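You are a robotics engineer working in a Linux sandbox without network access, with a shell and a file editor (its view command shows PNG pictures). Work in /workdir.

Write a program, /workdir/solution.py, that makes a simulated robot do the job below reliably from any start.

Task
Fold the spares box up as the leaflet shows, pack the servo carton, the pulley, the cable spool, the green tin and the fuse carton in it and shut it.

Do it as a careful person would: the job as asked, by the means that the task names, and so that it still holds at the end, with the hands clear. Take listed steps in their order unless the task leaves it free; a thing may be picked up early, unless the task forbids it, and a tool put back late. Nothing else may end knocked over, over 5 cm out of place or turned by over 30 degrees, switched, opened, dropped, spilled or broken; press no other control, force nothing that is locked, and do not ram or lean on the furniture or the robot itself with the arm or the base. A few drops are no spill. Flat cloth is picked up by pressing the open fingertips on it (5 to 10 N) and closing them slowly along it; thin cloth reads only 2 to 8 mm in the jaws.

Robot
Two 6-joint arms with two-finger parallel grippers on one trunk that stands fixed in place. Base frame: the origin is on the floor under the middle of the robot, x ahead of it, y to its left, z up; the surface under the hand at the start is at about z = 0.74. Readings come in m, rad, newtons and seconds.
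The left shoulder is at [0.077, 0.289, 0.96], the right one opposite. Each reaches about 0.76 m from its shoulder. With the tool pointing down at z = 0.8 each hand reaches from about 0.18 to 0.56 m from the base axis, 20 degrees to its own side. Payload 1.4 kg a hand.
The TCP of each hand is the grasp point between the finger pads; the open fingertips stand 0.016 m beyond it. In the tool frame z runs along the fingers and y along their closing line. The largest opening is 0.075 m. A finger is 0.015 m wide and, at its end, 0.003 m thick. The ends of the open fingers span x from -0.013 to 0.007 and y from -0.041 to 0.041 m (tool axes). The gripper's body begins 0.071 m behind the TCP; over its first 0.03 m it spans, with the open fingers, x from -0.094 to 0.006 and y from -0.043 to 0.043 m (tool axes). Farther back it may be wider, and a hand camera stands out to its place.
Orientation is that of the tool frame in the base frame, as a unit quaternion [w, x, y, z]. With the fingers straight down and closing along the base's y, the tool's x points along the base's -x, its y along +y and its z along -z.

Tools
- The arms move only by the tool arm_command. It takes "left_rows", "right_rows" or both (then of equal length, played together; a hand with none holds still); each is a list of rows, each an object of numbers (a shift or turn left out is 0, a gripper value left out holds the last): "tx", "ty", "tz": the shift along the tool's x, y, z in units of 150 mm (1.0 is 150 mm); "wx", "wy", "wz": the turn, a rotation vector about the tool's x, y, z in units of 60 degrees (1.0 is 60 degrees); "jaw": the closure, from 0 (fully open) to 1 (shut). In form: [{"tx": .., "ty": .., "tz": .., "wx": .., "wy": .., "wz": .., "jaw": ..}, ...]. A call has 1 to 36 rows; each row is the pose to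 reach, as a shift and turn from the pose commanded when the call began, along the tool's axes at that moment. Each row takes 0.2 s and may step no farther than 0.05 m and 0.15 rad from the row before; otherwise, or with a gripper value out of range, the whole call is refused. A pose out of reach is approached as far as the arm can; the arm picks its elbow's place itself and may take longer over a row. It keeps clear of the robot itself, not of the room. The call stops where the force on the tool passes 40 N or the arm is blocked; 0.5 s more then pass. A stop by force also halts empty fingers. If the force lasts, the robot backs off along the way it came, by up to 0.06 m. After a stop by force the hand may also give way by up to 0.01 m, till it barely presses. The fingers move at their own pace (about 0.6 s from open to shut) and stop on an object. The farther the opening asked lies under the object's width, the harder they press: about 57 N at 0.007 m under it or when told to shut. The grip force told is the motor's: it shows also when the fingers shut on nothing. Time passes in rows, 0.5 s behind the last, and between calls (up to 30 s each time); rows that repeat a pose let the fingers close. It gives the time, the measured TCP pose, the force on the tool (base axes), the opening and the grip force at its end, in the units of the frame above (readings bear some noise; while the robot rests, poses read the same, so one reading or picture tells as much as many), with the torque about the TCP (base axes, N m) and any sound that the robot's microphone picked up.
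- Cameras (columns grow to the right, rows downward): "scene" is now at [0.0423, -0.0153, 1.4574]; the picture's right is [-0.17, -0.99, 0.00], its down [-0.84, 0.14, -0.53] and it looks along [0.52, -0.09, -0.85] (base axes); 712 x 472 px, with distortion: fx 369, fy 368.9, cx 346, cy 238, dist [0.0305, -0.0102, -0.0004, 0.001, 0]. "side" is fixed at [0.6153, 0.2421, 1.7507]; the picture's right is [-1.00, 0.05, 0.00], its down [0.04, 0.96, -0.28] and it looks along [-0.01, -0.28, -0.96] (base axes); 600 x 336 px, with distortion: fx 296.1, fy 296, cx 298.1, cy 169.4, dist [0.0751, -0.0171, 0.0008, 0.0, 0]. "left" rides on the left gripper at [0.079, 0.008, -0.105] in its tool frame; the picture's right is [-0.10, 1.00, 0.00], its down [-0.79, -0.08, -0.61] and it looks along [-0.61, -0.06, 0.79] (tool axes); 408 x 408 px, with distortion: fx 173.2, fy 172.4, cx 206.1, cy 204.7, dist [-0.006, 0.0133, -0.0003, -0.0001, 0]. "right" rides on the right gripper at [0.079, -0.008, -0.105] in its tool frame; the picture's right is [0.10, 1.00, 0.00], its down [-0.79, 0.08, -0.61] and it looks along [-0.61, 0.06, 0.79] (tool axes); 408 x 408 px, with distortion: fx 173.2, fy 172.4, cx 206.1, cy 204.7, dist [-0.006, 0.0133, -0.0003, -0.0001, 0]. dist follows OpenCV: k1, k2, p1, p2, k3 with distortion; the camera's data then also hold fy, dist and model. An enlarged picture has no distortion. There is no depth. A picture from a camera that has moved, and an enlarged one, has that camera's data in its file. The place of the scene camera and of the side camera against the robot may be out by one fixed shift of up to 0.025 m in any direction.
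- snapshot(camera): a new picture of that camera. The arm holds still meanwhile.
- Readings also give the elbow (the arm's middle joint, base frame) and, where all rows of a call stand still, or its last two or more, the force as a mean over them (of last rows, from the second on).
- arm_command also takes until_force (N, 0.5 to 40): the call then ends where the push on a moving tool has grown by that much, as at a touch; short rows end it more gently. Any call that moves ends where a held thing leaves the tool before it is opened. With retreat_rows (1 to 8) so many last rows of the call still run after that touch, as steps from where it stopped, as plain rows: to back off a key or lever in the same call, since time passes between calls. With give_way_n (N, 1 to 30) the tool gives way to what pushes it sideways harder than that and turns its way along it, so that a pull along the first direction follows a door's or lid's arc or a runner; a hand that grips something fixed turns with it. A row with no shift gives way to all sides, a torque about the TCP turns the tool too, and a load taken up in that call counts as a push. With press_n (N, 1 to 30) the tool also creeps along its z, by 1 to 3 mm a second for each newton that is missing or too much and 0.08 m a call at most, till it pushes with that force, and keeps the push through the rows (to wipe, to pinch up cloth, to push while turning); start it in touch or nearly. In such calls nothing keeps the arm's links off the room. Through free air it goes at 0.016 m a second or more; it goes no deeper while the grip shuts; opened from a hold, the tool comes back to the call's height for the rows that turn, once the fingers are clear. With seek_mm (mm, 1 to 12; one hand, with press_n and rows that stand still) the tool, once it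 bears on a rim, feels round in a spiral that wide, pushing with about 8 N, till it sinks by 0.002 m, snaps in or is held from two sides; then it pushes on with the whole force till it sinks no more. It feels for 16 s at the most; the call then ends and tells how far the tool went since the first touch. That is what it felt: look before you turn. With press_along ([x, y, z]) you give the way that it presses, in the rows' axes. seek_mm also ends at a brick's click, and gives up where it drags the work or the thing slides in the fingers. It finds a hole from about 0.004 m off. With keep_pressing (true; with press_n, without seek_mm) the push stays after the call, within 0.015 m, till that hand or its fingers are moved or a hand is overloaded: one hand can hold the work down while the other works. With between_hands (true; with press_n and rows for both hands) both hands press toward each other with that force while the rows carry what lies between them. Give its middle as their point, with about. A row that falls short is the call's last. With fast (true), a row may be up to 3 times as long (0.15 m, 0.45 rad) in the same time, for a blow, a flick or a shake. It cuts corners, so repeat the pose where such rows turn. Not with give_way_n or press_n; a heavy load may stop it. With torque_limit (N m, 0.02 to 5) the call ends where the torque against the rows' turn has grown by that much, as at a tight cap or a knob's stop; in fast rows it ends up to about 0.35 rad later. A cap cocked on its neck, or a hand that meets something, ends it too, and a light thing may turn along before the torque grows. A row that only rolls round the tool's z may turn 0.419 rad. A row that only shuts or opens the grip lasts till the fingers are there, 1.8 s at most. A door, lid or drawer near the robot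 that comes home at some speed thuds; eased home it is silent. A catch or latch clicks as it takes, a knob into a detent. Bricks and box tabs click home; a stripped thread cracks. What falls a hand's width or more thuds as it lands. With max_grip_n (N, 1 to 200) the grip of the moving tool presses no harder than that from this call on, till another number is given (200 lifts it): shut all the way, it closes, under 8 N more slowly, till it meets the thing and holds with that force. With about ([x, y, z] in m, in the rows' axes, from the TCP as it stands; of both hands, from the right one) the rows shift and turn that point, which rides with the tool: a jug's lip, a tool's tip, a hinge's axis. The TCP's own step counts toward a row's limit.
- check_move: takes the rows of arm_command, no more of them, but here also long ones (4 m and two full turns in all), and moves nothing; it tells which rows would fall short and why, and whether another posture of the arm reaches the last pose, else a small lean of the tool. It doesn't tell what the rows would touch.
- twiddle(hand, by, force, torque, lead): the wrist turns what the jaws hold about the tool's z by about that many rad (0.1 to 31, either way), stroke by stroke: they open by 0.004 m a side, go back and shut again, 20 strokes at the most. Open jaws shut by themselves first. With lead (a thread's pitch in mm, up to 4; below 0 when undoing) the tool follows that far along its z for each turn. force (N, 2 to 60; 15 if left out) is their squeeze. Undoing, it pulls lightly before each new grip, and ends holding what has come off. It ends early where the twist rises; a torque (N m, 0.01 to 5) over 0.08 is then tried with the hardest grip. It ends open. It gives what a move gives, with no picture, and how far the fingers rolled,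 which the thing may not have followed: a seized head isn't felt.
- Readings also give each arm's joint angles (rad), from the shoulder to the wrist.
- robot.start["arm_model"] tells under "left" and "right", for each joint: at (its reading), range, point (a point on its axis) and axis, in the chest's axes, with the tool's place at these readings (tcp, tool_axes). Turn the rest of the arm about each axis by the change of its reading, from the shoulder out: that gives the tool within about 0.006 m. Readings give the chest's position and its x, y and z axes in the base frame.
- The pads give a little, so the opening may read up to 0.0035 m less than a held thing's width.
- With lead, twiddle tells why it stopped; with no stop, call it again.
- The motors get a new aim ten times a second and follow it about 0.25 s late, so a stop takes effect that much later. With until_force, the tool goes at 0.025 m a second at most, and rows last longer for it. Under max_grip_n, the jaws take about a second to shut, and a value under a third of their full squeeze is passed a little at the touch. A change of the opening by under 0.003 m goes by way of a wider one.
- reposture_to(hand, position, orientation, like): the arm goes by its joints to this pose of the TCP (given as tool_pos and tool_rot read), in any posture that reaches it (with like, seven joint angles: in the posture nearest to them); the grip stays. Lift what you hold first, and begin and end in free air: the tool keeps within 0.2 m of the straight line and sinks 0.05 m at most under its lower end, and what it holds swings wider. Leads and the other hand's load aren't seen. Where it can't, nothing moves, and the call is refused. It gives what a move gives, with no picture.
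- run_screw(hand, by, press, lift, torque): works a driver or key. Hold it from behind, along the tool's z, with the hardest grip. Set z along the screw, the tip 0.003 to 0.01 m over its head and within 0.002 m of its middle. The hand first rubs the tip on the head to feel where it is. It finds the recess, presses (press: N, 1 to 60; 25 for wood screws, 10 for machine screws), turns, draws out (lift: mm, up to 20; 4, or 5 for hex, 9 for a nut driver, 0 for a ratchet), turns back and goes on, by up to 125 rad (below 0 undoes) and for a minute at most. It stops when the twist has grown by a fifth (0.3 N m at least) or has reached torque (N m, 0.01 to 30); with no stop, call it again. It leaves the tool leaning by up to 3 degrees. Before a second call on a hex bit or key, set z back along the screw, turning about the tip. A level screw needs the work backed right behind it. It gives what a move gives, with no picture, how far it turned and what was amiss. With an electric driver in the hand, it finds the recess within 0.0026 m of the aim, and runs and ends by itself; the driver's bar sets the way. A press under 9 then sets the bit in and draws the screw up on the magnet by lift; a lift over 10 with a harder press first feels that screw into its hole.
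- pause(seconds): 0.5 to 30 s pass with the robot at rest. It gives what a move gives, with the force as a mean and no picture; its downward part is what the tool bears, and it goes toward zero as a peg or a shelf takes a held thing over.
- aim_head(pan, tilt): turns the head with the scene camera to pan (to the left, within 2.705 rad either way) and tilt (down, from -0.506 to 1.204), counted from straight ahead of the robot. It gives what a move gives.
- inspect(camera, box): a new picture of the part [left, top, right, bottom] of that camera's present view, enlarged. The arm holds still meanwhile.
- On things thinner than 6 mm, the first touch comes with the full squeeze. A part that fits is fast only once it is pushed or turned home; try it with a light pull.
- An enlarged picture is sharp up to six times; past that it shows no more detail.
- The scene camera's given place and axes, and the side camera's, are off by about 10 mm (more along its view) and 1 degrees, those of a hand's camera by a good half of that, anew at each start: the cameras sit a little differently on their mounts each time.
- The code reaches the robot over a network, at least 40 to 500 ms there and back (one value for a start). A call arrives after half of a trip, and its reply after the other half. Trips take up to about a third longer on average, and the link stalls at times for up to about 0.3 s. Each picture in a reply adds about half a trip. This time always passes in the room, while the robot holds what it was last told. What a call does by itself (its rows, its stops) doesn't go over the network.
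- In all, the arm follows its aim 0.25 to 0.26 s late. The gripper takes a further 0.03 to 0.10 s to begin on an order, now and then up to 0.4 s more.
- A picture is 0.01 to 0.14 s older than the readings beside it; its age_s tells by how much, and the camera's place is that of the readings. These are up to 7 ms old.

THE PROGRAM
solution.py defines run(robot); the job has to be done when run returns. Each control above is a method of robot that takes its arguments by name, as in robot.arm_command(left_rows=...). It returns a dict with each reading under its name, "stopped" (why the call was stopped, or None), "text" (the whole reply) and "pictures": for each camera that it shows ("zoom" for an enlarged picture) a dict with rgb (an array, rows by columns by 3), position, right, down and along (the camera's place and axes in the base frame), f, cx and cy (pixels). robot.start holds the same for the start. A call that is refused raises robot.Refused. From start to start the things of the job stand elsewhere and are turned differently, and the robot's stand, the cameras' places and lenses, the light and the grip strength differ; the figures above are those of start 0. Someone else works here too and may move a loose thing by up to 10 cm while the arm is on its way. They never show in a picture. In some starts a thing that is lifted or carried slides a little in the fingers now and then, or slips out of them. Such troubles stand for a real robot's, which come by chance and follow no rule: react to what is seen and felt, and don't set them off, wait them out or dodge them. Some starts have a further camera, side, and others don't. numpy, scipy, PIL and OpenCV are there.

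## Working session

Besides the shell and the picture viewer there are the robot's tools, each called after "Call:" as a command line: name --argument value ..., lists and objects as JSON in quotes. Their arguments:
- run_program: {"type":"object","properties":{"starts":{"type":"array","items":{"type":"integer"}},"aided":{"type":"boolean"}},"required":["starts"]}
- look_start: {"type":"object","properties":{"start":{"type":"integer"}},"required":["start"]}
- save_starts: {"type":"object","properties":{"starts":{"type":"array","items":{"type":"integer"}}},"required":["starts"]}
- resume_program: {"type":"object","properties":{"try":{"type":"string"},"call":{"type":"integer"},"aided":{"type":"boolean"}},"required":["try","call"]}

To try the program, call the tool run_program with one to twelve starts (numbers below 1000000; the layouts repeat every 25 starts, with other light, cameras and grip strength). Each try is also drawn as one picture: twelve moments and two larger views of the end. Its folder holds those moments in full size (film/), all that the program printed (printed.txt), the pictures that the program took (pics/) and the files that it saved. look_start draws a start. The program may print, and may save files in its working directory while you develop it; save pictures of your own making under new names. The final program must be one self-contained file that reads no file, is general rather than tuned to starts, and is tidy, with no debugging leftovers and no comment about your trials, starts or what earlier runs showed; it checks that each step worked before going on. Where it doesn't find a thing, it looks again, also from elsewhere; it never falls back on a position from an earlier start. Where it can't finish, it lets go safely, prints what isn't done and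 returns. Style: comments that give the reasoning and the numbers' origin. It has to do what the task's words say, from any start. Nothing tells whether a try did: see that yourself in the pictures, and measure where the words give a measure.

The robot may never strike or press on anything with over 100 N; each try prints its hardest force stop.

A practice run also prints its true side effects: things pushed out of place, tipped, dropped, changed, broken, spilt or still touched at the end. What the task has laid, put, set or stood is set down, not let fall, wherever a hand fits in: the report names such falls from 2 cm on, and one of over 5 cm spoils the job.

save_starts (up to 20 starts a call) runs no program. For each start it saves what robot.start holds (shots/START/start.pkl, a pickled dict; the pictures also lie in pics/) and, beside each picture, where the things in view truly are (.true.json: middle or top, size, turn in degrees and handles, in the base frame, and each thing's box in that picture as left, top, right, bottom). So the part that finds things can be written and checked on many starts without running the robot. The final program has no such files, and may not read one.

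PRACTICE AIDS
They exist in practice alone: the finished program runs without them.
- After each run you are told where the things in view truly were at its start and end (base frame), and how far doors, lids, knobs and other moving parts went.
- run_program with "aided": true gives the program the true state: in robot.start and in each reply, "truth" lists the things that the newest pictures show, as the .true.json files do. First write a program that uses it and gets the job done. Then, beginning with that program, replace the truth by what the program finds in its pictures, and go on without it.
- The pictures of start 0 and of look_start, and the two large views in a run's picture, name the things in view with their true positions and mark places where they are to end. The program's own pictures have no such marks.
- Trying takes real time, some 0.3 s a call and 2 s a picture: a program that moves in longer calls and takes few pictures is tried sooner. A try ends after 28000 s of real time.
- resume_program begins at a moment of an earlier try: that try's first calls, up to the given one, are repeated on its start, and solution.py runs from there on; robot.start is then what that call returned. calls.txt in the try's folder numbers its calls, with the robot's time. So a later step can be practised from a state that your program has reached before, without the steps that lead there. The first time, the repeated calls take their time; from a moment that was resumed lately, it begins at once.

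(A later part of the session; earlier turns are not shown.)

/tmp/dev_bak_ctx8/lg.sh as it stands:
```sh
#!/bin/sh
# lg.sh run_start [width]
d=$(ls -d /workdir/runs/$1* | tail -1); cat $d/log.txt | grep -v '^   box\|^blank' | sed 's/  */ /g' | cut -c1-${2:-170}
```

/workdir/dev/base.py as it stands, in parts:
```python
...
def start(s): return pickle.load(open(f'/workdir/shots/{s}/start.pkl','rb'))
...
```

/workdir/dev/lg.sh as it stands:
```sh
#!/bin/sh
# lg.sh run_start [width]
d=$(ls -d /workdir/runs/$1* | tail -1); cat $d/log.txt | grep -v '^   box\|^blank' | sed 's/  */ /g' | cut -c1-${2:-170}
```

```bash
cd /workdir/dev; ./lg.sh 067_start12 150 | sed -n 1,75p; echo; ./lg.sh 067_start13 150 | sed -n 8,60p
```

```text
cal [ 425. -219.9 -106.4] 0.97 [ 1.7 -0.7 -0.4 -3. 1. -2.2 -3.3 -5.4 17.5 0.1 -0. -0.1] [-0.7 -0.3 -0.2 0.7 2.5 0.8 -1.1 -1.3 -4.6 -0.6 -0.1 0. ]
saved cal after call 45
== left side right 20 cost 0.0 [] t 90
 fit right 656 1.0 ls-1(1)
 rest 0 box (428 -210 741 -105 0)
50 stroke 67 at(-117 1 8) lag(-3 -1 6) w62.1 F(-7 1 21) ls=29 box (428 -208 741 -105 0) 
 fit right 653 1.0 ls5(1)
 rest 5 ls=8 box (428 -211 741 -105 0)
56 stroke 66 at(-115 2 8) lag(-4 -2 6) w60.3 F(-7 -0 19) ls=36 
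 fit right 600 1.0 ls10(1)
 rest 10 ls=12 box (428 -213 741 -105 0)
62 stroke 61 at(-110 2 13) lag(-4 -2 7) w53.1 F(-6 -0 19) ls=58 
 fit right 557 1.0 ls24(1)
 rest 24 ls=26 box (427 -220 742 -104 0)
68 stroke 56 at(-110 3 14) lag(2 -3 5) w49.3 F(-2 -0 20) ls=74 box (428 -218 741 -104 0) 
70 held at(-104 7 11) lag(10 -7 0) w19.9 F(-1 1 3) ls=35 box (427 -226 741 -104 0) 
 fit right 543 0.97 ls33(1)
 rest 33 box (427 -229 742 -104 0)
76 stroke 48 at(-111 5 15) lag(9 -5 2) w32.7 F(-0 2 2) ls=26 box (425 -236 741 -102 0) 
78 held at(-103 7 12) lag(11 -7 0) w22.6 F(-1 0 3) box (425 -238 741 -102 0) 
 fit right 553 0.97 ls23(1)
 rest 23 box (426 -242 741 -102 0)
84 stroke 56 at(-120 7 17) lag(11 -7 1) w41.7 F(-1 -2 1) box (423 -249 741 -101 0) 
86 held at(-107 10 11) lag(13 -10 0) w19.4 F(-1 0 2) box (423 -252 741 -100 0) 
 fit right 539 0.97 ls24(1)
 rest 24 box (424 -256 741 -100 0)
92 stroke 55 at(-122 11 16) lag(14 -11 2) w38.5 F(-2 1 2) box (421 -257 741 -99 0) 
94 held at(-109 14 12) lag(15 -14 -0) w21.1 F(-1 -0 3) box (421 -261 741 -99 0) 
 fit right 544 0.97 ls23(1)
 rest 23 box (422 -266 742 -99 0)
100 stroke 56 at(-125 12 18) lag(16 -12 1) w41.7 F(1 -2 1) box (420 -267 741 -98 0) 
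102 held at(-110 15 11) lag(16 -15 -0) w19.6 F(-1 -0 3) box (421 -270 741 -98 0) 
 fit right 555 0.97 ls23(1)
 rest 23 box (421 -274 741 -98 0)
108 stroke 56 at(-126 14 17) lag(18 -14 1) w42.0 F(-1 2 2) box (419 -273 741 -97 0) 
110 held at(-112 18 12) lag(18 -18 -1) w21.0 F(-1 -0 3) box (420 -278 741 -97 0) 
 fit right 564 0.97 ls23(1)
 rest 23 box (420 -282 741 -97 0)
116 stroke 56 at(-125 17 17) lag(16 -17 2) w40.7 F(-1 -1 1) box (418 -283 742 -96 0) 
118 held at(-113 20 12) lag(19 -20 -0) w20.7 F(-1 -0 4) box (418 -287 741 -96 0) 
 fit right 554 0.97 ls23(1)
 rest 23 box (419 -290 741 -96 0)
124 stroke 56 at(-124 20 17) lag(16 -20 1) w40.7 F(-0 -0 1) box (417 -290 742 -95 0) 
126 held at(-114 22 12) lag(19 -22 -0) w20.5 F(-1 0 5) box (417 -293 741 -95 0) 
 fit right 564 0.98 ls23(1)
 rest 23 box (418 -297 741 -95 0)
132 stroke 56 at(-124 22 17) lag(16 -22 1) w41.0 F(-1 2 0) box (416 -298 742 -94 0) 
134 held at(-115 23 11) lag(21 -23 -0) w20.5 F(-1 -1 4) box (417 -300 741 -94 0) 
 fit right 578 0.98 ls24(1)
 rest 24 
140 stroke 56 at(-125 23 17) lag(16 -23 1) w41.5 F(-1 -2 3) 
142 held at(-115 28 12) lag(21 -28 -0) w21.1 F(-1 -0 4) box (416 -303 741 -94 0) 
 fit right 574 0.98 ls24(1)
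 rest 24 
148 stroke 56 at(-126 24 17) lag(18 -24 1) w41.7 F(-1 0 3) box (415 -301 741 -93 0) 
150 held at(-116 26 12) lag(22 -26 -0) w21.2 F(-1 -1 4) box (415 -304 741 -93 0) 
 fit right 582 0.99 ls24(1)
FAILED the left side would not fold box (416 -308 742 -93 0)
 fit right 678 0.99 ls35(2)
 fit right 678 1.0 ls31(3)
== right side right 21 cost 0.0 [] t 383
 fit right 810 1.0 ls25(1) rs-1(2)
 rest 0 
166 stroke 67 at(58 41 4) lag(61 -41 10) w51.0 F(4 1 11) box (422 -274 741 -94 0) 
 fit right 677 0.99 ls26(1) rs-1(1)
 rest 0 box (421 -269 741 -94 0)
172 stroke 67 at(56 38 5) lag(63 -38 10) w50.9 F(4 -1 7) box (425 -235 741 -94 0) 
 fit right 692 0.99 ls26(1) rs-1(1)
 rest 0 box (424 -228 741 -94 0)
178 stroke 67 at(50 33 5) lag(69 -33 10) w51.0 F(1 -1 2) box (428 -201 741 -95 0) 
 fit right 750 0.99 ls26(1) rs-1(1)
 rest 0 box (428 -199 742 -95 0)
184 stroke 67 at(49 31 5) lag(71 -31 9) w51.8 F(0 3 0) box (430 -180 742 -95 0) 
 fit right 760 0.99 ls26(1) rs-2(1)
 rest 0 

 rest 8 ls=8
57 stroke 62 at(-114 2 18) lag(-0 -2 3) w53.6 F(-5 -1 20) ls=52 
 fit right 484 0.97 ls22(1)
 rest 22 ls=23 box (272 -218 741 -134 0)
63 stroke 56 at(-141 19 32) lag(32 -19 -13) w40.1 F(1 0 -2) 
65 held at(-125 15 18) lag(30 -15 -6) w20.7 F(-0 0 0) 
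 fit right 490 0.97 ls22(1)
 rest 22 
71 stroke 56 at(-141 20 32) lag(32 -20 -13) w40.4 F(2 -2 1) 
73 held at(-125 16 18) lag(31 -16 -6) w19.5 F(-0 -0 0) 
 fit right 499 0.96 ls23(1)
 rest 23 
79 stroke 56 at(-141 19 32) lag(32 -19 -13) w40.4 F(-2 1 -2) 
81 held at(-125 16 19) lag(31 -16 -6) w20.5 F(-0 -0 0) 
 fit right 519 0.96 ls22(1)
 rest 22 
87 stroke 56 at(-141 20 31) lag(32 -20 -12) w40.8 F(-1 -1 0) 
89 held at(-125 16 18) lag(30 -16 -6) w20.3 F(-0 -0 0) 
 fit right 487 0.97 ls23(1)
 rest 23 
95 stroke 56 at(-141 17 32) lag(33 -17 -13) w42.0 F(-1 1 -1) 
97 held at(-125 17 18) lag(31 -17 -6) w21.1 F(-0 0 -0) 
 fit right 516 0.96 ls23(1)
 rest 23 box (270 -220 741 -133 0)
103 stroke 56 at(-142 19 33) lag(33 -19 -13) w38.8 F(-2 1 -1) 
105 held at(-126 16 19) lag(32 -16 -7) w20.5 F(-0 -0 0) 
 fit right 527 0.96 ls22(1)
 rest 22 
111 stroke 56 at(-141 19 32) lag(32 -19 -13) w44.5 F(-0 -0 -1) 
113 held at(-126 17 20) lag(31 -17 -8) w20.6 F(-0 0 0) 
 fit right 517 0.96 ls23(1)
 rest 23 
119 stroke 56 at(-140 19 32) lag(31 -19 -13) w40.7 F(0 -1 -1) 
121 held at(-127 17 19) lag(32 -17 -7) w19.8 F(-0 -0 0) 
 fit right 478 0.95 ls23(1)
 rest 23 
127 stroke 56 at(-140 17 31) lag(31 -17 -11) w42.0 F(-0 1 -2) 
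129 held at(-126 16 19) lag(31 -16 -7) w20.6 F(0 -0 0) 
 fit right 508 0.96 ls23(1)
 rest 23 
135 stroke 56 at(-142 19 32) lag(33 -19 -13) w41.7 F(-2 2 -1) 
137 held at(-127 18 20) lag(32 -18 -8) w19.5 F(-0 -0 0) 
 fit right 501 0.95 ls23(1)
 rest 23 
143 stroke 56 at(-141 21 32) lag(33 -21 -13) w43.3 F(-1 0 -0) 
145 held at(-126 17 19) lag(32 -17 -7) w20.9 F(-0 0 0) 
 fit right 519 0.95 ls23(1)
 rest 23 
151 stroke 56 at(-141 20 32) lag(33 -20 -13) w41.6 F(0 0 0) 
153 held at(-125 16 18) lag(30 -16 -6) w20.5 F(-0 0 -0) 
 fit right 511 0.97 ls23(1)
FAILED the left side would not fold 
 fit right 640 0.96 ls34(2)
```

```bash
cd /workdir/dev; cat p3_rig.py
```

```text
# ---------------------------------------------------------------- moving

def from_quaternion(w, x, y, z):
    v = np.array([x, y, z]) * math.copysign(1.0, w)
    s = np.linalg.norm(v)
    return from_rotvec(v / max(s, 1e-9) * 2 * math.atan2(s, abs(w)))


def to_quaternion(R):
    w = to_rotvec(R)
    angle = np.linalg.norm(w)
    return [math.cos(angle / 2), *map(float, w / max(angle, 1e-9) * math.sin(angle / 2))]


def fractions(legs, mm, deg):
    """Equal parts that cut every leg (a pair of poses) into steps no longer than these."""
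    steps = [gap(a, b) for a, b in legs]
    n = max(1, *(math.ceil(max(np.linalg.norm(d[:3]) / mm, math.degrees(np.linalg.norm(d[3:])) / deg) - 1e-3) for d in steps))
    return np.arange(1, n + 1) / n


class Key:
    """A state of a hand: its true tool pose, its opening, and the force (N) and torque (N mm, about
    the tool's origin) that it is to put on the work, in base axes."""

    def __init__(self, T, jaw=None, force=(0, 0, 0), torque=(0, 0, 0), at=None):
        self.T, self.jaw = T, jaw
        self.load = np.r_[force, np.add(torque, 0 if at is None else cross(at - T[:3, 3], force))].astype(float)

    def with_jaw(self, jaw):
        return Key(self.T, jaw, self.load[:3], self.load[3:])

    def within(self, frame):
        """This key, given in a frame, in the base frame."""
        return Key(frame @ self.T, self.jaw, frame[:3, :3] @ self.load[:3], frame[:3, :3] @ self.load[3:])

    def raised(self, mm):
        """The same pose higher up, and without its load."""
        return Key(pose(UP * mm) @ self.T, self.jaw)

    def towards(self, other, s):
        load = self.load + s * (other.load - self.load)
        return Key(blend(self.T, other.T, s), self.jaw + s * (other.jaw - self.jaw), load[:3], load[3:])


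class Arm:
    """One arm's state. 'key' is what was last asked of it and 'sent' the pose that the controller
    holds for that. The joints are springs, so a load is asked for by sending each joint that much
    further; 'trim' is a further joint offset that makes up for friction. 'load' holds the corners
    of a thing in the fingers, in the tool's frame."""

    STIFFNESS = np.array([80.0, 80.0, 80.0, 10.0, 10.0, 10.0]) * 1000

    def __init__(self, hand, start):
        self.hand = hand
        self.read(start)
        self.model = ArmModel(hand, inverse(self.told) @ Picture(start['pictures'][hand]).told)
        self.sent, self.trim, self.key = self.told, np.zeros(6), Key(self.at, self.width)
        self.adrift, self.load = False, None

    def read(self, reply):
        h = self.hand
        self.told = pose(np.array(reply[h + '_tool_pos']) * 1000, from_quaternion(*reply[h + '_tool_rot'])) @ pose(TIP)
        # The pose is given with more digits than the joint angles are.
        self.q = joints_for(h, self.told)
        self.force = np.array(reply.get(h + '_mean force', reply[h + '_ft_force']))
        self.torque = np.array(reply[h + '_wrist_torque']) * 1000
        self.width = reply[h + '_grip_width'] * 1000

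    @property
    def at(self):
        return self.model.tool(self.q)

    @property
    def camera(self):
        return self.at @ self.model.lens()

    @property
    def lag(self):
        return float(np.linalg.norm((self.key.T - self.at)[:3, 3]))

    @classmethod
    def spring(cls, hand, q, force, torque):
        """How much further the joints have to be sent to bear a load."""
        T, p, a = chain(hand, q)
        return (a * (cross(T[..., None, :3, 3] - p, force[..., None, :]) + torque[..., None, :])).sum(-1) / cls.STIFFNESS

    def order(self, key):
        """The pose to send for a key."""
        q = self.model.readings_for(key.T)
        q = q + self.trim + self.spring(self.hand, q, key.load[:3], key.load[3:])
        if min(slack(q), slack(self.model.joints_for(key.T))) < -0.03:
            raise Failed(f'the {self.hand} arm cannot reach {np.round(key.T[:3, 3])}')
        return chain(self.hand, q)[0]


class Rig:
    """The robot, moved in true (calibrated) coordinates."""

    def __init__(self, robot):
        self.robot = robot
        self.arms = {hand: Arm(hand, robot.start) for hand in SIDE}
        self.reply, self.clicks = robot.start, 0

    def __getitem__(self, hand):
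        return self.arms[hand]

    def take(self, reply):
        self.reply = reply
        self.clicks += sum(line.count('click') for line in reply['text'].splitlines() if line.startswith('heard'))
        for arm in self.arms.values():
            arm.read(reply)
        return reply['stopped']

    def pause(self, seconds=0.5):
        self.take(self.robot.pause(seconds=seconds))

    def picture(self, camera):
        return Picture(self.robot.snapshot(camera=camera)['pictures'][camera])

    def zoom(self, camera, box):
        return Picture(self.robot.inspect(camera=camera, box=[int(v) for v in box])['pictures']['zoom'])

    def play(self, paths, step=20.0, turn=7.0, hold=0, **options):
        """Runs the hands through their lists of keys or poses (hand -> list, equally long) together.

        Each leg is cut into rows of at most step mm and turn degrees, and within the controller's
        own limit for a row (50 mm, 0.15 rad). Returns why it stopped, or None.
        """
        rows = {h: [(self[h].sent, self[h].key)] for h in paths}
        for keys in zip(*paths.values()):
            keys = [k if isinstance(k, Key) else Key(k) for k in keys]
            legs = {h: (rows[h][-1][1], k.with_jaw(rows[h][-1][1].jaw if k.jaw is None else k.jaw)) for h, k in zip(paths, keys)}
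            for s in fractions([(a.T, b.T) for a, b in legs.values()], step, turn):
                goals = {h: a.towards(b, s) for h, (a, b) in legs.items()}
                ends = {h: (rows[h][-1][0], self[h].order(key)) for h, key in goals.items()}
                for part in fractions(ends.values(), 46.0, 8.4):
                    for h, (a, b) in ends.items():
                        rows[h].append((blend(a, b, part), goals[h]))
        return self.send({h: r[1:] + r[-1:] * hold for h, r in rows.items()}, **options)

    def send(self, rows, **options):
        for i in range(0, len(next(iter(rows.values()))), 36):
            part, args = {h: r[i:i + 36] for h, r in rows.items()}, {}
            for h, r in part.items():
                tcp = pose(-TIP)
                steps = [np.r_[gap(self[h].sent @ tcp, T @ tcp) / np.repeat([150.0, math.pi / 3], 3), np.clip(1 - key.jaw / 75, 0, 1)]
                         for T, key in r]
                args[h + '_rows'] = [dict(zip(('tx', 'ty', 'tz', 'wx', 'wy', 'wz', 'jaw'), map(float, s))) for s in steps]
            stopped = self.take(self.robot.arm_command(**args, **options))
            if stopped:
                # After a stop the controller holds both hands about where they are.
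                idle = {h: [arm.key] for h, arm in self.arms.items() if h not in rows and arm.key.load.any()}
                for arm in self.arms.values():
                    arm.sent, arm.trim, arm.key = arm.told, np.zeros(6), Key(arm.at, arm.key.jaw)
                    arm.adrift = True
                # Card that gives way in the fingers is reported as a lost thing; the move then just goes on.
                lost = re.search(r'row (\d+).*left the tool', stopped)
                if not lost or any(self[h].load is not None for h in rows) or (idle and self.play(idle, hold=1)):
                    return stopped
                for h, r in part.items():
                    self[h].key.jaw = r[int(lost[1]) - 1][1].jaw
                return self.play({h: [key for _, key in r[i + int(lost[1]) - 1:]] for h, r in rows.items()}, **options)
            # A row that falls short ends the call, and the controller then holds a pose somewhere near it.
            short = re.search(r'out of reach[^:]*: row (\d+)', self.reply['text'])
            for h, r in part.items():
                self[h].sent, self[h].key = r[int(short[1]) - 1 if short else -1]
                self[h].adrift |= bool(short)
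            if short:
                return 'out of reach'
        return None

    def move(self, hand, *keys, **options):
        return self.play({hand: keys}, **options)

    def settle(self, hand, within=1.5):
        """Makes up for the joints' friction, which leaves a free hand up to 10 mm short of its key."""
        arm = self[hand]
        for _ in range(3):
            if arm.lag < within:
                break
            arm.trim += np.clip(arm.model.readings_for(arm.key.T) - arm.q, -0.04, 0.04)
            self.move(hand, arm.key, hold=1)

    def grip(self, hand, jaw, rows=3, **options):
        return self.send({hand: [(self[hand].sent, self[hand].key.with_jaw(jaw))] * rows}, **options)

    def jump(self, hand, T):
        """Goes by the joints to a pose in free air; the controller's pose is known exactly after it."""
        arm = self[hand]
        arm.trim, key = np.zeros(6), Key(T, arm.key.jaw)
        sent = arm.order(key)
        try:
            stopped = self.take(self.robot.reposture_to(hand=hand, position=[float(v) / 1000 for v in apply(sent, -TIP)],
                                                        orientation=to_quaternion(sent[:3, :3])))
        except self.robot.Refused:
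            return 'refused'
        arm.sent, arm.key = (arm.told, Key(arm.at, key.jaw)) if stopped else (sent, key)
        arm.adrift = bool(stopped)
        return stopped
```

```bash
cd /workdir/runs/067_start13; sed -n 52,68p calls.txt | cut -c1-400; cd ../067_start12; sed -n 64,72p calls.txt | cut -c1-400; ls | head -30
```

```text
52 120.6 s arm_command
53 122.4 s arm_command
54 122.7 s snapshot
55 124.7 s arm_command
56 128.9 s arm_command
57 130.9 s arm_command
58 133.2 s arm_command
59 134.8 s arm_command
60 135.1 s snapshot
61 137.0 s arm_command
62 141.4 s arm_command
63 143.8 s arm_command
64 147.1 s arm_command
65 153.8 s pause
66 155.6 s arm_command
67 157.2 s arm_command
68 157.6 s snapshot
64 147.5 s arm_command
65 147.6 s snapshot
66 149.3 s arm_command
67 152.9 s arm_command
68 154.8 s arm_command
69 157.7 s arm_command
70 164.3 s pause
71 165.9 s arm_command
72 167.3 s arm_command
cal.pkl
calls.txt
film
film.png
log.txt
pics
printed.txt
solution.py
```

```bash
cd /workdir/dev; cp ../solution.py /tmp/sol067.py; cat > ../solution.py <<'E'
def run(robot):
    print(robot.start['text'][:900]); print(robot.start['stopped'])
E
```

```text
(no output)
```

Call:
resume_program --try "067_start13" --call 63

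```text
start 13: the program ran to its end; ended at 145 s after 0 calls; force stops 0; side effects: spares box is still touched; picture: runs/068_start13/film.png
truly, at the start (base frame, m): spares box middle [0.272, -0.216, 0.741], turned -134.0 degrees; servo carton middle [0.666, 0.081, 0.757], turned -114.0 degrees; spares box inside top [0.273, -0.217, 0.743], turned -134.0 degrees; pulley middle [0.62, -0.009, 0.756], turned -114.0 degrees; cable spool middle [0.575, 0.123, 0.756], turned -114.0 degrees; green tin middle [0.511, 0.04, 0.756], turned -114.0 degrees; fuse carton middle [0.486, 0.152, 0.755], turned -114.0 degrees; spares box left side middle [0.365, -0.119, 0.741], turned to 0.0 degrees (shut 90.0, open 0.0); spares box left back ear middle [0.436, -0.188, 0.741], turned to 0.0 degrees (shut 90.0, open 0.0); spares box back wall middle [0.344, -0.285, 0.741], turned to -0.0 degrees (shut 90.0, open 0.0); spares box left front ear middle [0.292, -0.049, 0.741], turned to -0.0 degrees (shut 90.0, open 0.0); spares box front wall middle [0.201, -0.147, 0.741], turned to -0.0 degrees (shut 90.0, open 0.0); spares box left lid wing middle [0.499, -0.263, 0.741], turned to 0.0 degrees (shut 90.0, open 0.0); spares box wall top middle [0.182, -0.129, 0.741], turned to -0.0 degrees (shut 90.0, open 0.0); spares box lid middle [0.411, -0.35, 0.741], turned to 0.0 degrees (shut 90.0, open 0.0); spares box inner wall middle [0.164, -0.112, 0.741], turned to 0.0 degrees (shut 90.0, open 0.0)
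truly, at the end (base frame, m): spares box middle [0.271, -0.221, 0.742], turned -133.0 degrees; servo carton middle [0.666, 0.081, 0.757], turned -114.0 degrees; spares box inside top [0.273, -0.223, 0.743], turned -133.0 degrees; pulley middle [0.62, -0.009, 0.756], turned -114.0 degrees; cable spool middle [0.575, 0.123, 0.756], turned -114.0 degrees; green tin middle [0.511, 0.04, 0.756], turned -114.0 degrees; fuse carton middle [0.486, 0.152, 0.755], turned -114.0 degrees; spares box left side middle [0.357, -0.131, 0.76], turned to 54.5 degrees (shut 90.0, open 0.0); spares box left back ear middle [0.428, -0.199, 0.76], turned to 0.2 degrees (shut 90.0, open 0.0); spares box left front ear middle [0.283, -0.061, 0.76], turned to 0.0 degrees (shut 90.0, open 0.0); spares box back wall middle [0.343, -0.29, 0.742], turned to 0.1 degrees (shut 90.0, open 0.0); spares box front wall middle [0.199, -0.153, 0.742], turned to 0.2 degrees (shut 90.0, open 0.0); spares box wall top middle [0.18, -0.135, 0.742], turned to -0.0 degrees (shut 90.0, open 0.0); spares box left lid wing middle [0.499, -0.266, 0.742], turned to 0.0 degrees (shut 90.0, open 0.0); spares box inner wall middle [0.162, -0.118, 0.742], turned to -0.0 degrees (shut 90.0, open 0.0); spares box lid middle [0.412, -0.354, 0.742], turned to -0.1 degrees (shut 90.0, open 0.0)
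truly, parts that move: spares box left side turns from 90 (shut) to 0 (open) degrees: 0 at the start, 0 to 55.6 on the way, 54.5 at the end; spares box left back ear turns from 90 (shut) to 0 (open) degrees: 0 at the start, 0 to 0.2 on the way, 0.2 at the end; spares box back wall turns from 90 (shut) to 0 (open) degrees: -0 at the start, -0 to 0.1 on the way, 0.1 at the end; spares box left front ear turns from 90 (shut) to 0 (open) degrees: -0 at the start, -0 to -0 on the way, 0 at the end; spares box front wall turns from 90 (shut) to 0 (open) degrees: -0 at the start, -0 to 0.3 on the way, 0.2 at the end; spares box left lid wing turns from 90 (shut) to 0 (open) degrees: 0 at the start, 0 to 0 on the way, 0 at the end; spares box wall top turns from 90 (shut) to 0 (open) degrees: -0 at the start, -0 to -0 on the way, -0 at the end; spares box lid turns from 90 (shut) to 0 (open) degrees: 0 at the start, -0.1 to 0 on the way, -0.1 at the end
time_s: 144.4
left_tool_pos: [0.2544, 0.279, 0.9796]
left_tool_rot: [0.008, 0.001, 1.0, -0.003]
left_ft_force: [-0.1, 0.3, -0.2]
left_wrist_torque: [-0.02, -0.01, 0.01]
left_grip_width: 0.0751
left_grip_force: 0.0
left_joint angles: [0.084, -0.14, 0.0, 1.955, 1.311, 1.566, 0.084]
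left_elbow: [0.0431, 0.3019, 1.221]
right_tool_pos: [0.3528, -0.1424, 0.7647]
right_tool_rot: [0.028, 0.327, 0.909, 0.258]
right_ft_force: [0.6, 3.9, 16.2]
right_wrist_torque: [-0.22, 0.03, 0.01]
right_grip_width: 0.0476
right_grip_force: 3.9
right_joint angles: [0.188, 0.499, 0.0, 2.361, -0.052, 1.157, 0.949]
right_elbow: [0.2038, -0.2724, 1.1932]
right joints allow a turn about the tool's z of: [1.047, -3.142]
chest position: [-0.0001, 0.0001, 0.96]
chest axes: [[1.0, 0.0, 0.0001], [0.0, 1.0, -0.0002], [-0.0001, 0.0002, 1.0]]
head pan, tilt: [0.0, 0.998]
None
```

Call:
resume_program --try "067_start12" --call 69

```text
start 12: the program ran to its end; ended at 158 s after 0 calls; force stops 0; side effects: spares box is still touched; spares box left side is still touched; picture: runs/069_start12/film.png
truly, at the start (base frame, m): spares box middle [0.428, -0.21, 0.741], turned -105.0 degrees; servo carton middle [0.54, 0.164, 0.757], turned -146.0 degrees; spares box inside top [0.429, -0.211, 0.743], turned -105.0 degrees; pulley middle [0.455, 0.113, 0.756], turned -146.0 degrees; cable spool middle [0.486, 0.248, 0.756], turned -146.0 degrees; green tin middle [0.387, 0.212, 0.756], turned -146.0 degrees; fuse carton middle [0.426, 0.32, 0.755], turned -146.0 degrees; spares tray middle [0.447, 0.216, 0.746], turned -146.0 degrees; spares box wall top middle [0.307, -0.178, 0.741], turned to -0.0 degrees (shut 90.0, open 0.0); spares box inner wall middle [0.282, -0.172, 0.741], turned to 0.0 degrees (shut 90.0, open 0.0); spares box left front ear middle [0.364, -0.055, 0.741], turned to -0.0 degrees (shut 90.0, open 0.0); spares box front wall middle [0.332, -0.185, 0.741], turned to -0.0 degrees (shut 90.0, open 0.0); spares box left side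 middle [0.462, -0.081, 0.741], turned to 0.0 degrees (shut 90.0, open 0.0); spares box right front ear middle [0.295, -0.314, 0.741], turned to -0.0 degrees (shut 90.0, open 0.0); spares box left back ear middle [0.558, -0.106, 0.741], turned to 0.0 degrees (shut 90.0, open 0.0); spares box back wall middle [0.524, -0.236, 0.741], turned to -0.0 degrees (shut 90.0, open 0.0)
truly, at the end (base frame, m): spares box middle [0.428, -0.218, 0.741], turned -105.0 degrees; servo carton middle [0.54, 0.164, 0.757], turned -146.0 degrees; spares box inside top [0.43, -0.219, 0.743], turned -105.0 degrees; pulley middle [0.455, 0.113, 0.756], turned -146.0 degrees; cable spool middle [0.486, 0.248, 0.756], turned -146.0 degrees; green tin middle [0.387, 0.212, 0.756], turned -146.0 degrees; fuse carton middle [0.426, 0.32, 0.755], turned -146.0 degrees; spares box left side middle [0.454, -0.118, 0.763], turned to 111.6 degrees (shut 90.0, open 0.0); spares box left back ear middle [0.549, -0.143, 0.762], turned to 0.1 degrees (shut 90.0, open 0.0); spares box left front ear middle [0.355, -0.093, 0.762], turned to -0.0 degrees (shut 90.0, open 0.0); spares box back wall middle [0.524, -0.243, 0.741], turned to 0.1 degrees (shut 90.0, open 0.0); spares box front wall middle [0.332, -0.193, 0.742], turned to 0.2 degrees (shut 90.0, open 0.0); spares box wall top middle [0.307, -0.187, 0.742], turned to -0.0 degrees (shut 90.0, open 0.0); spares box inner wall middle [0.282, -0.181, 0.742], turned to -0.0 degrees (shut 90.0, open 0.0); spares box left lid wing middle [0.649, -0.147, 0.742], turned to 0.1 degrees (shut 90.0, open 0.0); spares box lid middle [0.615, -0.267, 0.742], turned to -0.1 degrees (shut 90.0, open 0.0)
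truly, parts that move: spares box wall top turns from 90 (shut) to 0 (open) degrees: -0 at the start, -0 to -0 on the way, -0 at the end; spares box inner wall turns from 90 (shut) to 0 (open) degrees: 0 at the start, 0 to 0 on the way, -0 at the end; spares box left front ear turns from 90 (shut) to 0 (open) degrees: -0 at the start, -0 to -0 on the way, -0 at the end; spares box front wall turns from 90 (shut) to 0 (open) degrees: -0 at the start, -0 to 0.2 on the way, 0.2 at the end; spares box left side turns from 90 (shut) to 0 (open) degrees: 0 at the start, 0 to 111.6 on the way, 111.6 at the end; spares box right front ear turns from 90 (shut) to 0 (open) degrees: -0 at the start, -0 to -0 on the way, -0 at the end; spares box left back ear turns from 90 (shut) to 0 (open) degrees: 0 at the start, 0 to 0.1 on the way, 0.1 at the end; spares box back wall turns from 90 (shut) to 0 (open) degrees: -0 at the start, -0 to 0.1 on the way, 0.1 at the end
time_s: 157.8
left_tool_pos: [0.2551, 0.2786, 0.9777]
left_tool_rot: [0.01, -0.003, 1.0, -0.003]
left_ft_force: [0.7, 1.1, 1.0]
left_mean force: [0.01, 0.16, 0.03]
left_wrist_torque: [-0.01, 0.0, 0.01]
left_grip_width: 0.075
left_grip_force: 0.1
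left_joint angles: [0.086, -0.141, 0.0, 1.962, 1.3, 1.566, 0.091]
left_elbow: [0.0424, 0.3015, 1.2196]
right_tool_pos: [0.4533, -0.1304, 0.7639]
right_tool_rot: [0.052, 0.104, 0.944, 0.308]
right_ft_force: [1.4, 3.9, 18.5]
right_mean force: [1.9, 4.74, 17.47]
right_wrist_torque: [-0.13, 0.07, -0.03]
right_grip_width: 0.0203
right_grip_force: 0.1
right_joint angles: [0.157, 0.801, 0.0, 1.772, 0.269, 1.002, 0.464]
right_elbow: [0.2649, -0.2656, 1.1457]
right joints allow a turn about the tool's z of: [1.571, -2.618]
chest position: [-0.0002, 0.0002, 0.96]
chest axes: [[1.0, 0.0, 0.0002], [0.0, 1.0, -0.0002], [-0.0002, 0.0002, 1.0]]
head pan, tilt: 
None
```

```bash
cd /workdir/dev; for s in 4 16 5 20; do echo "--- $s"; ./lg.sh 067_start$s/ 175 | awk '/^saved floor/{p=1} p' | grep -v '^  File\|^ File\|^    ' | head -62; done
```

```text
--- 4
--- 16
--- 5
--- 20cat: /workdir/runs/067_start4/top.pkl/log.txt: Not a directory
cat: /workdir/runs/067_start16/top.pkl/log.txt: Not a directory
cat: /workdir/runs/067_start5/top.pkl/log.txt: Not a directory
cat: /workdir/runs/067_start20/top.pkl/log.txt: Not a directory
```

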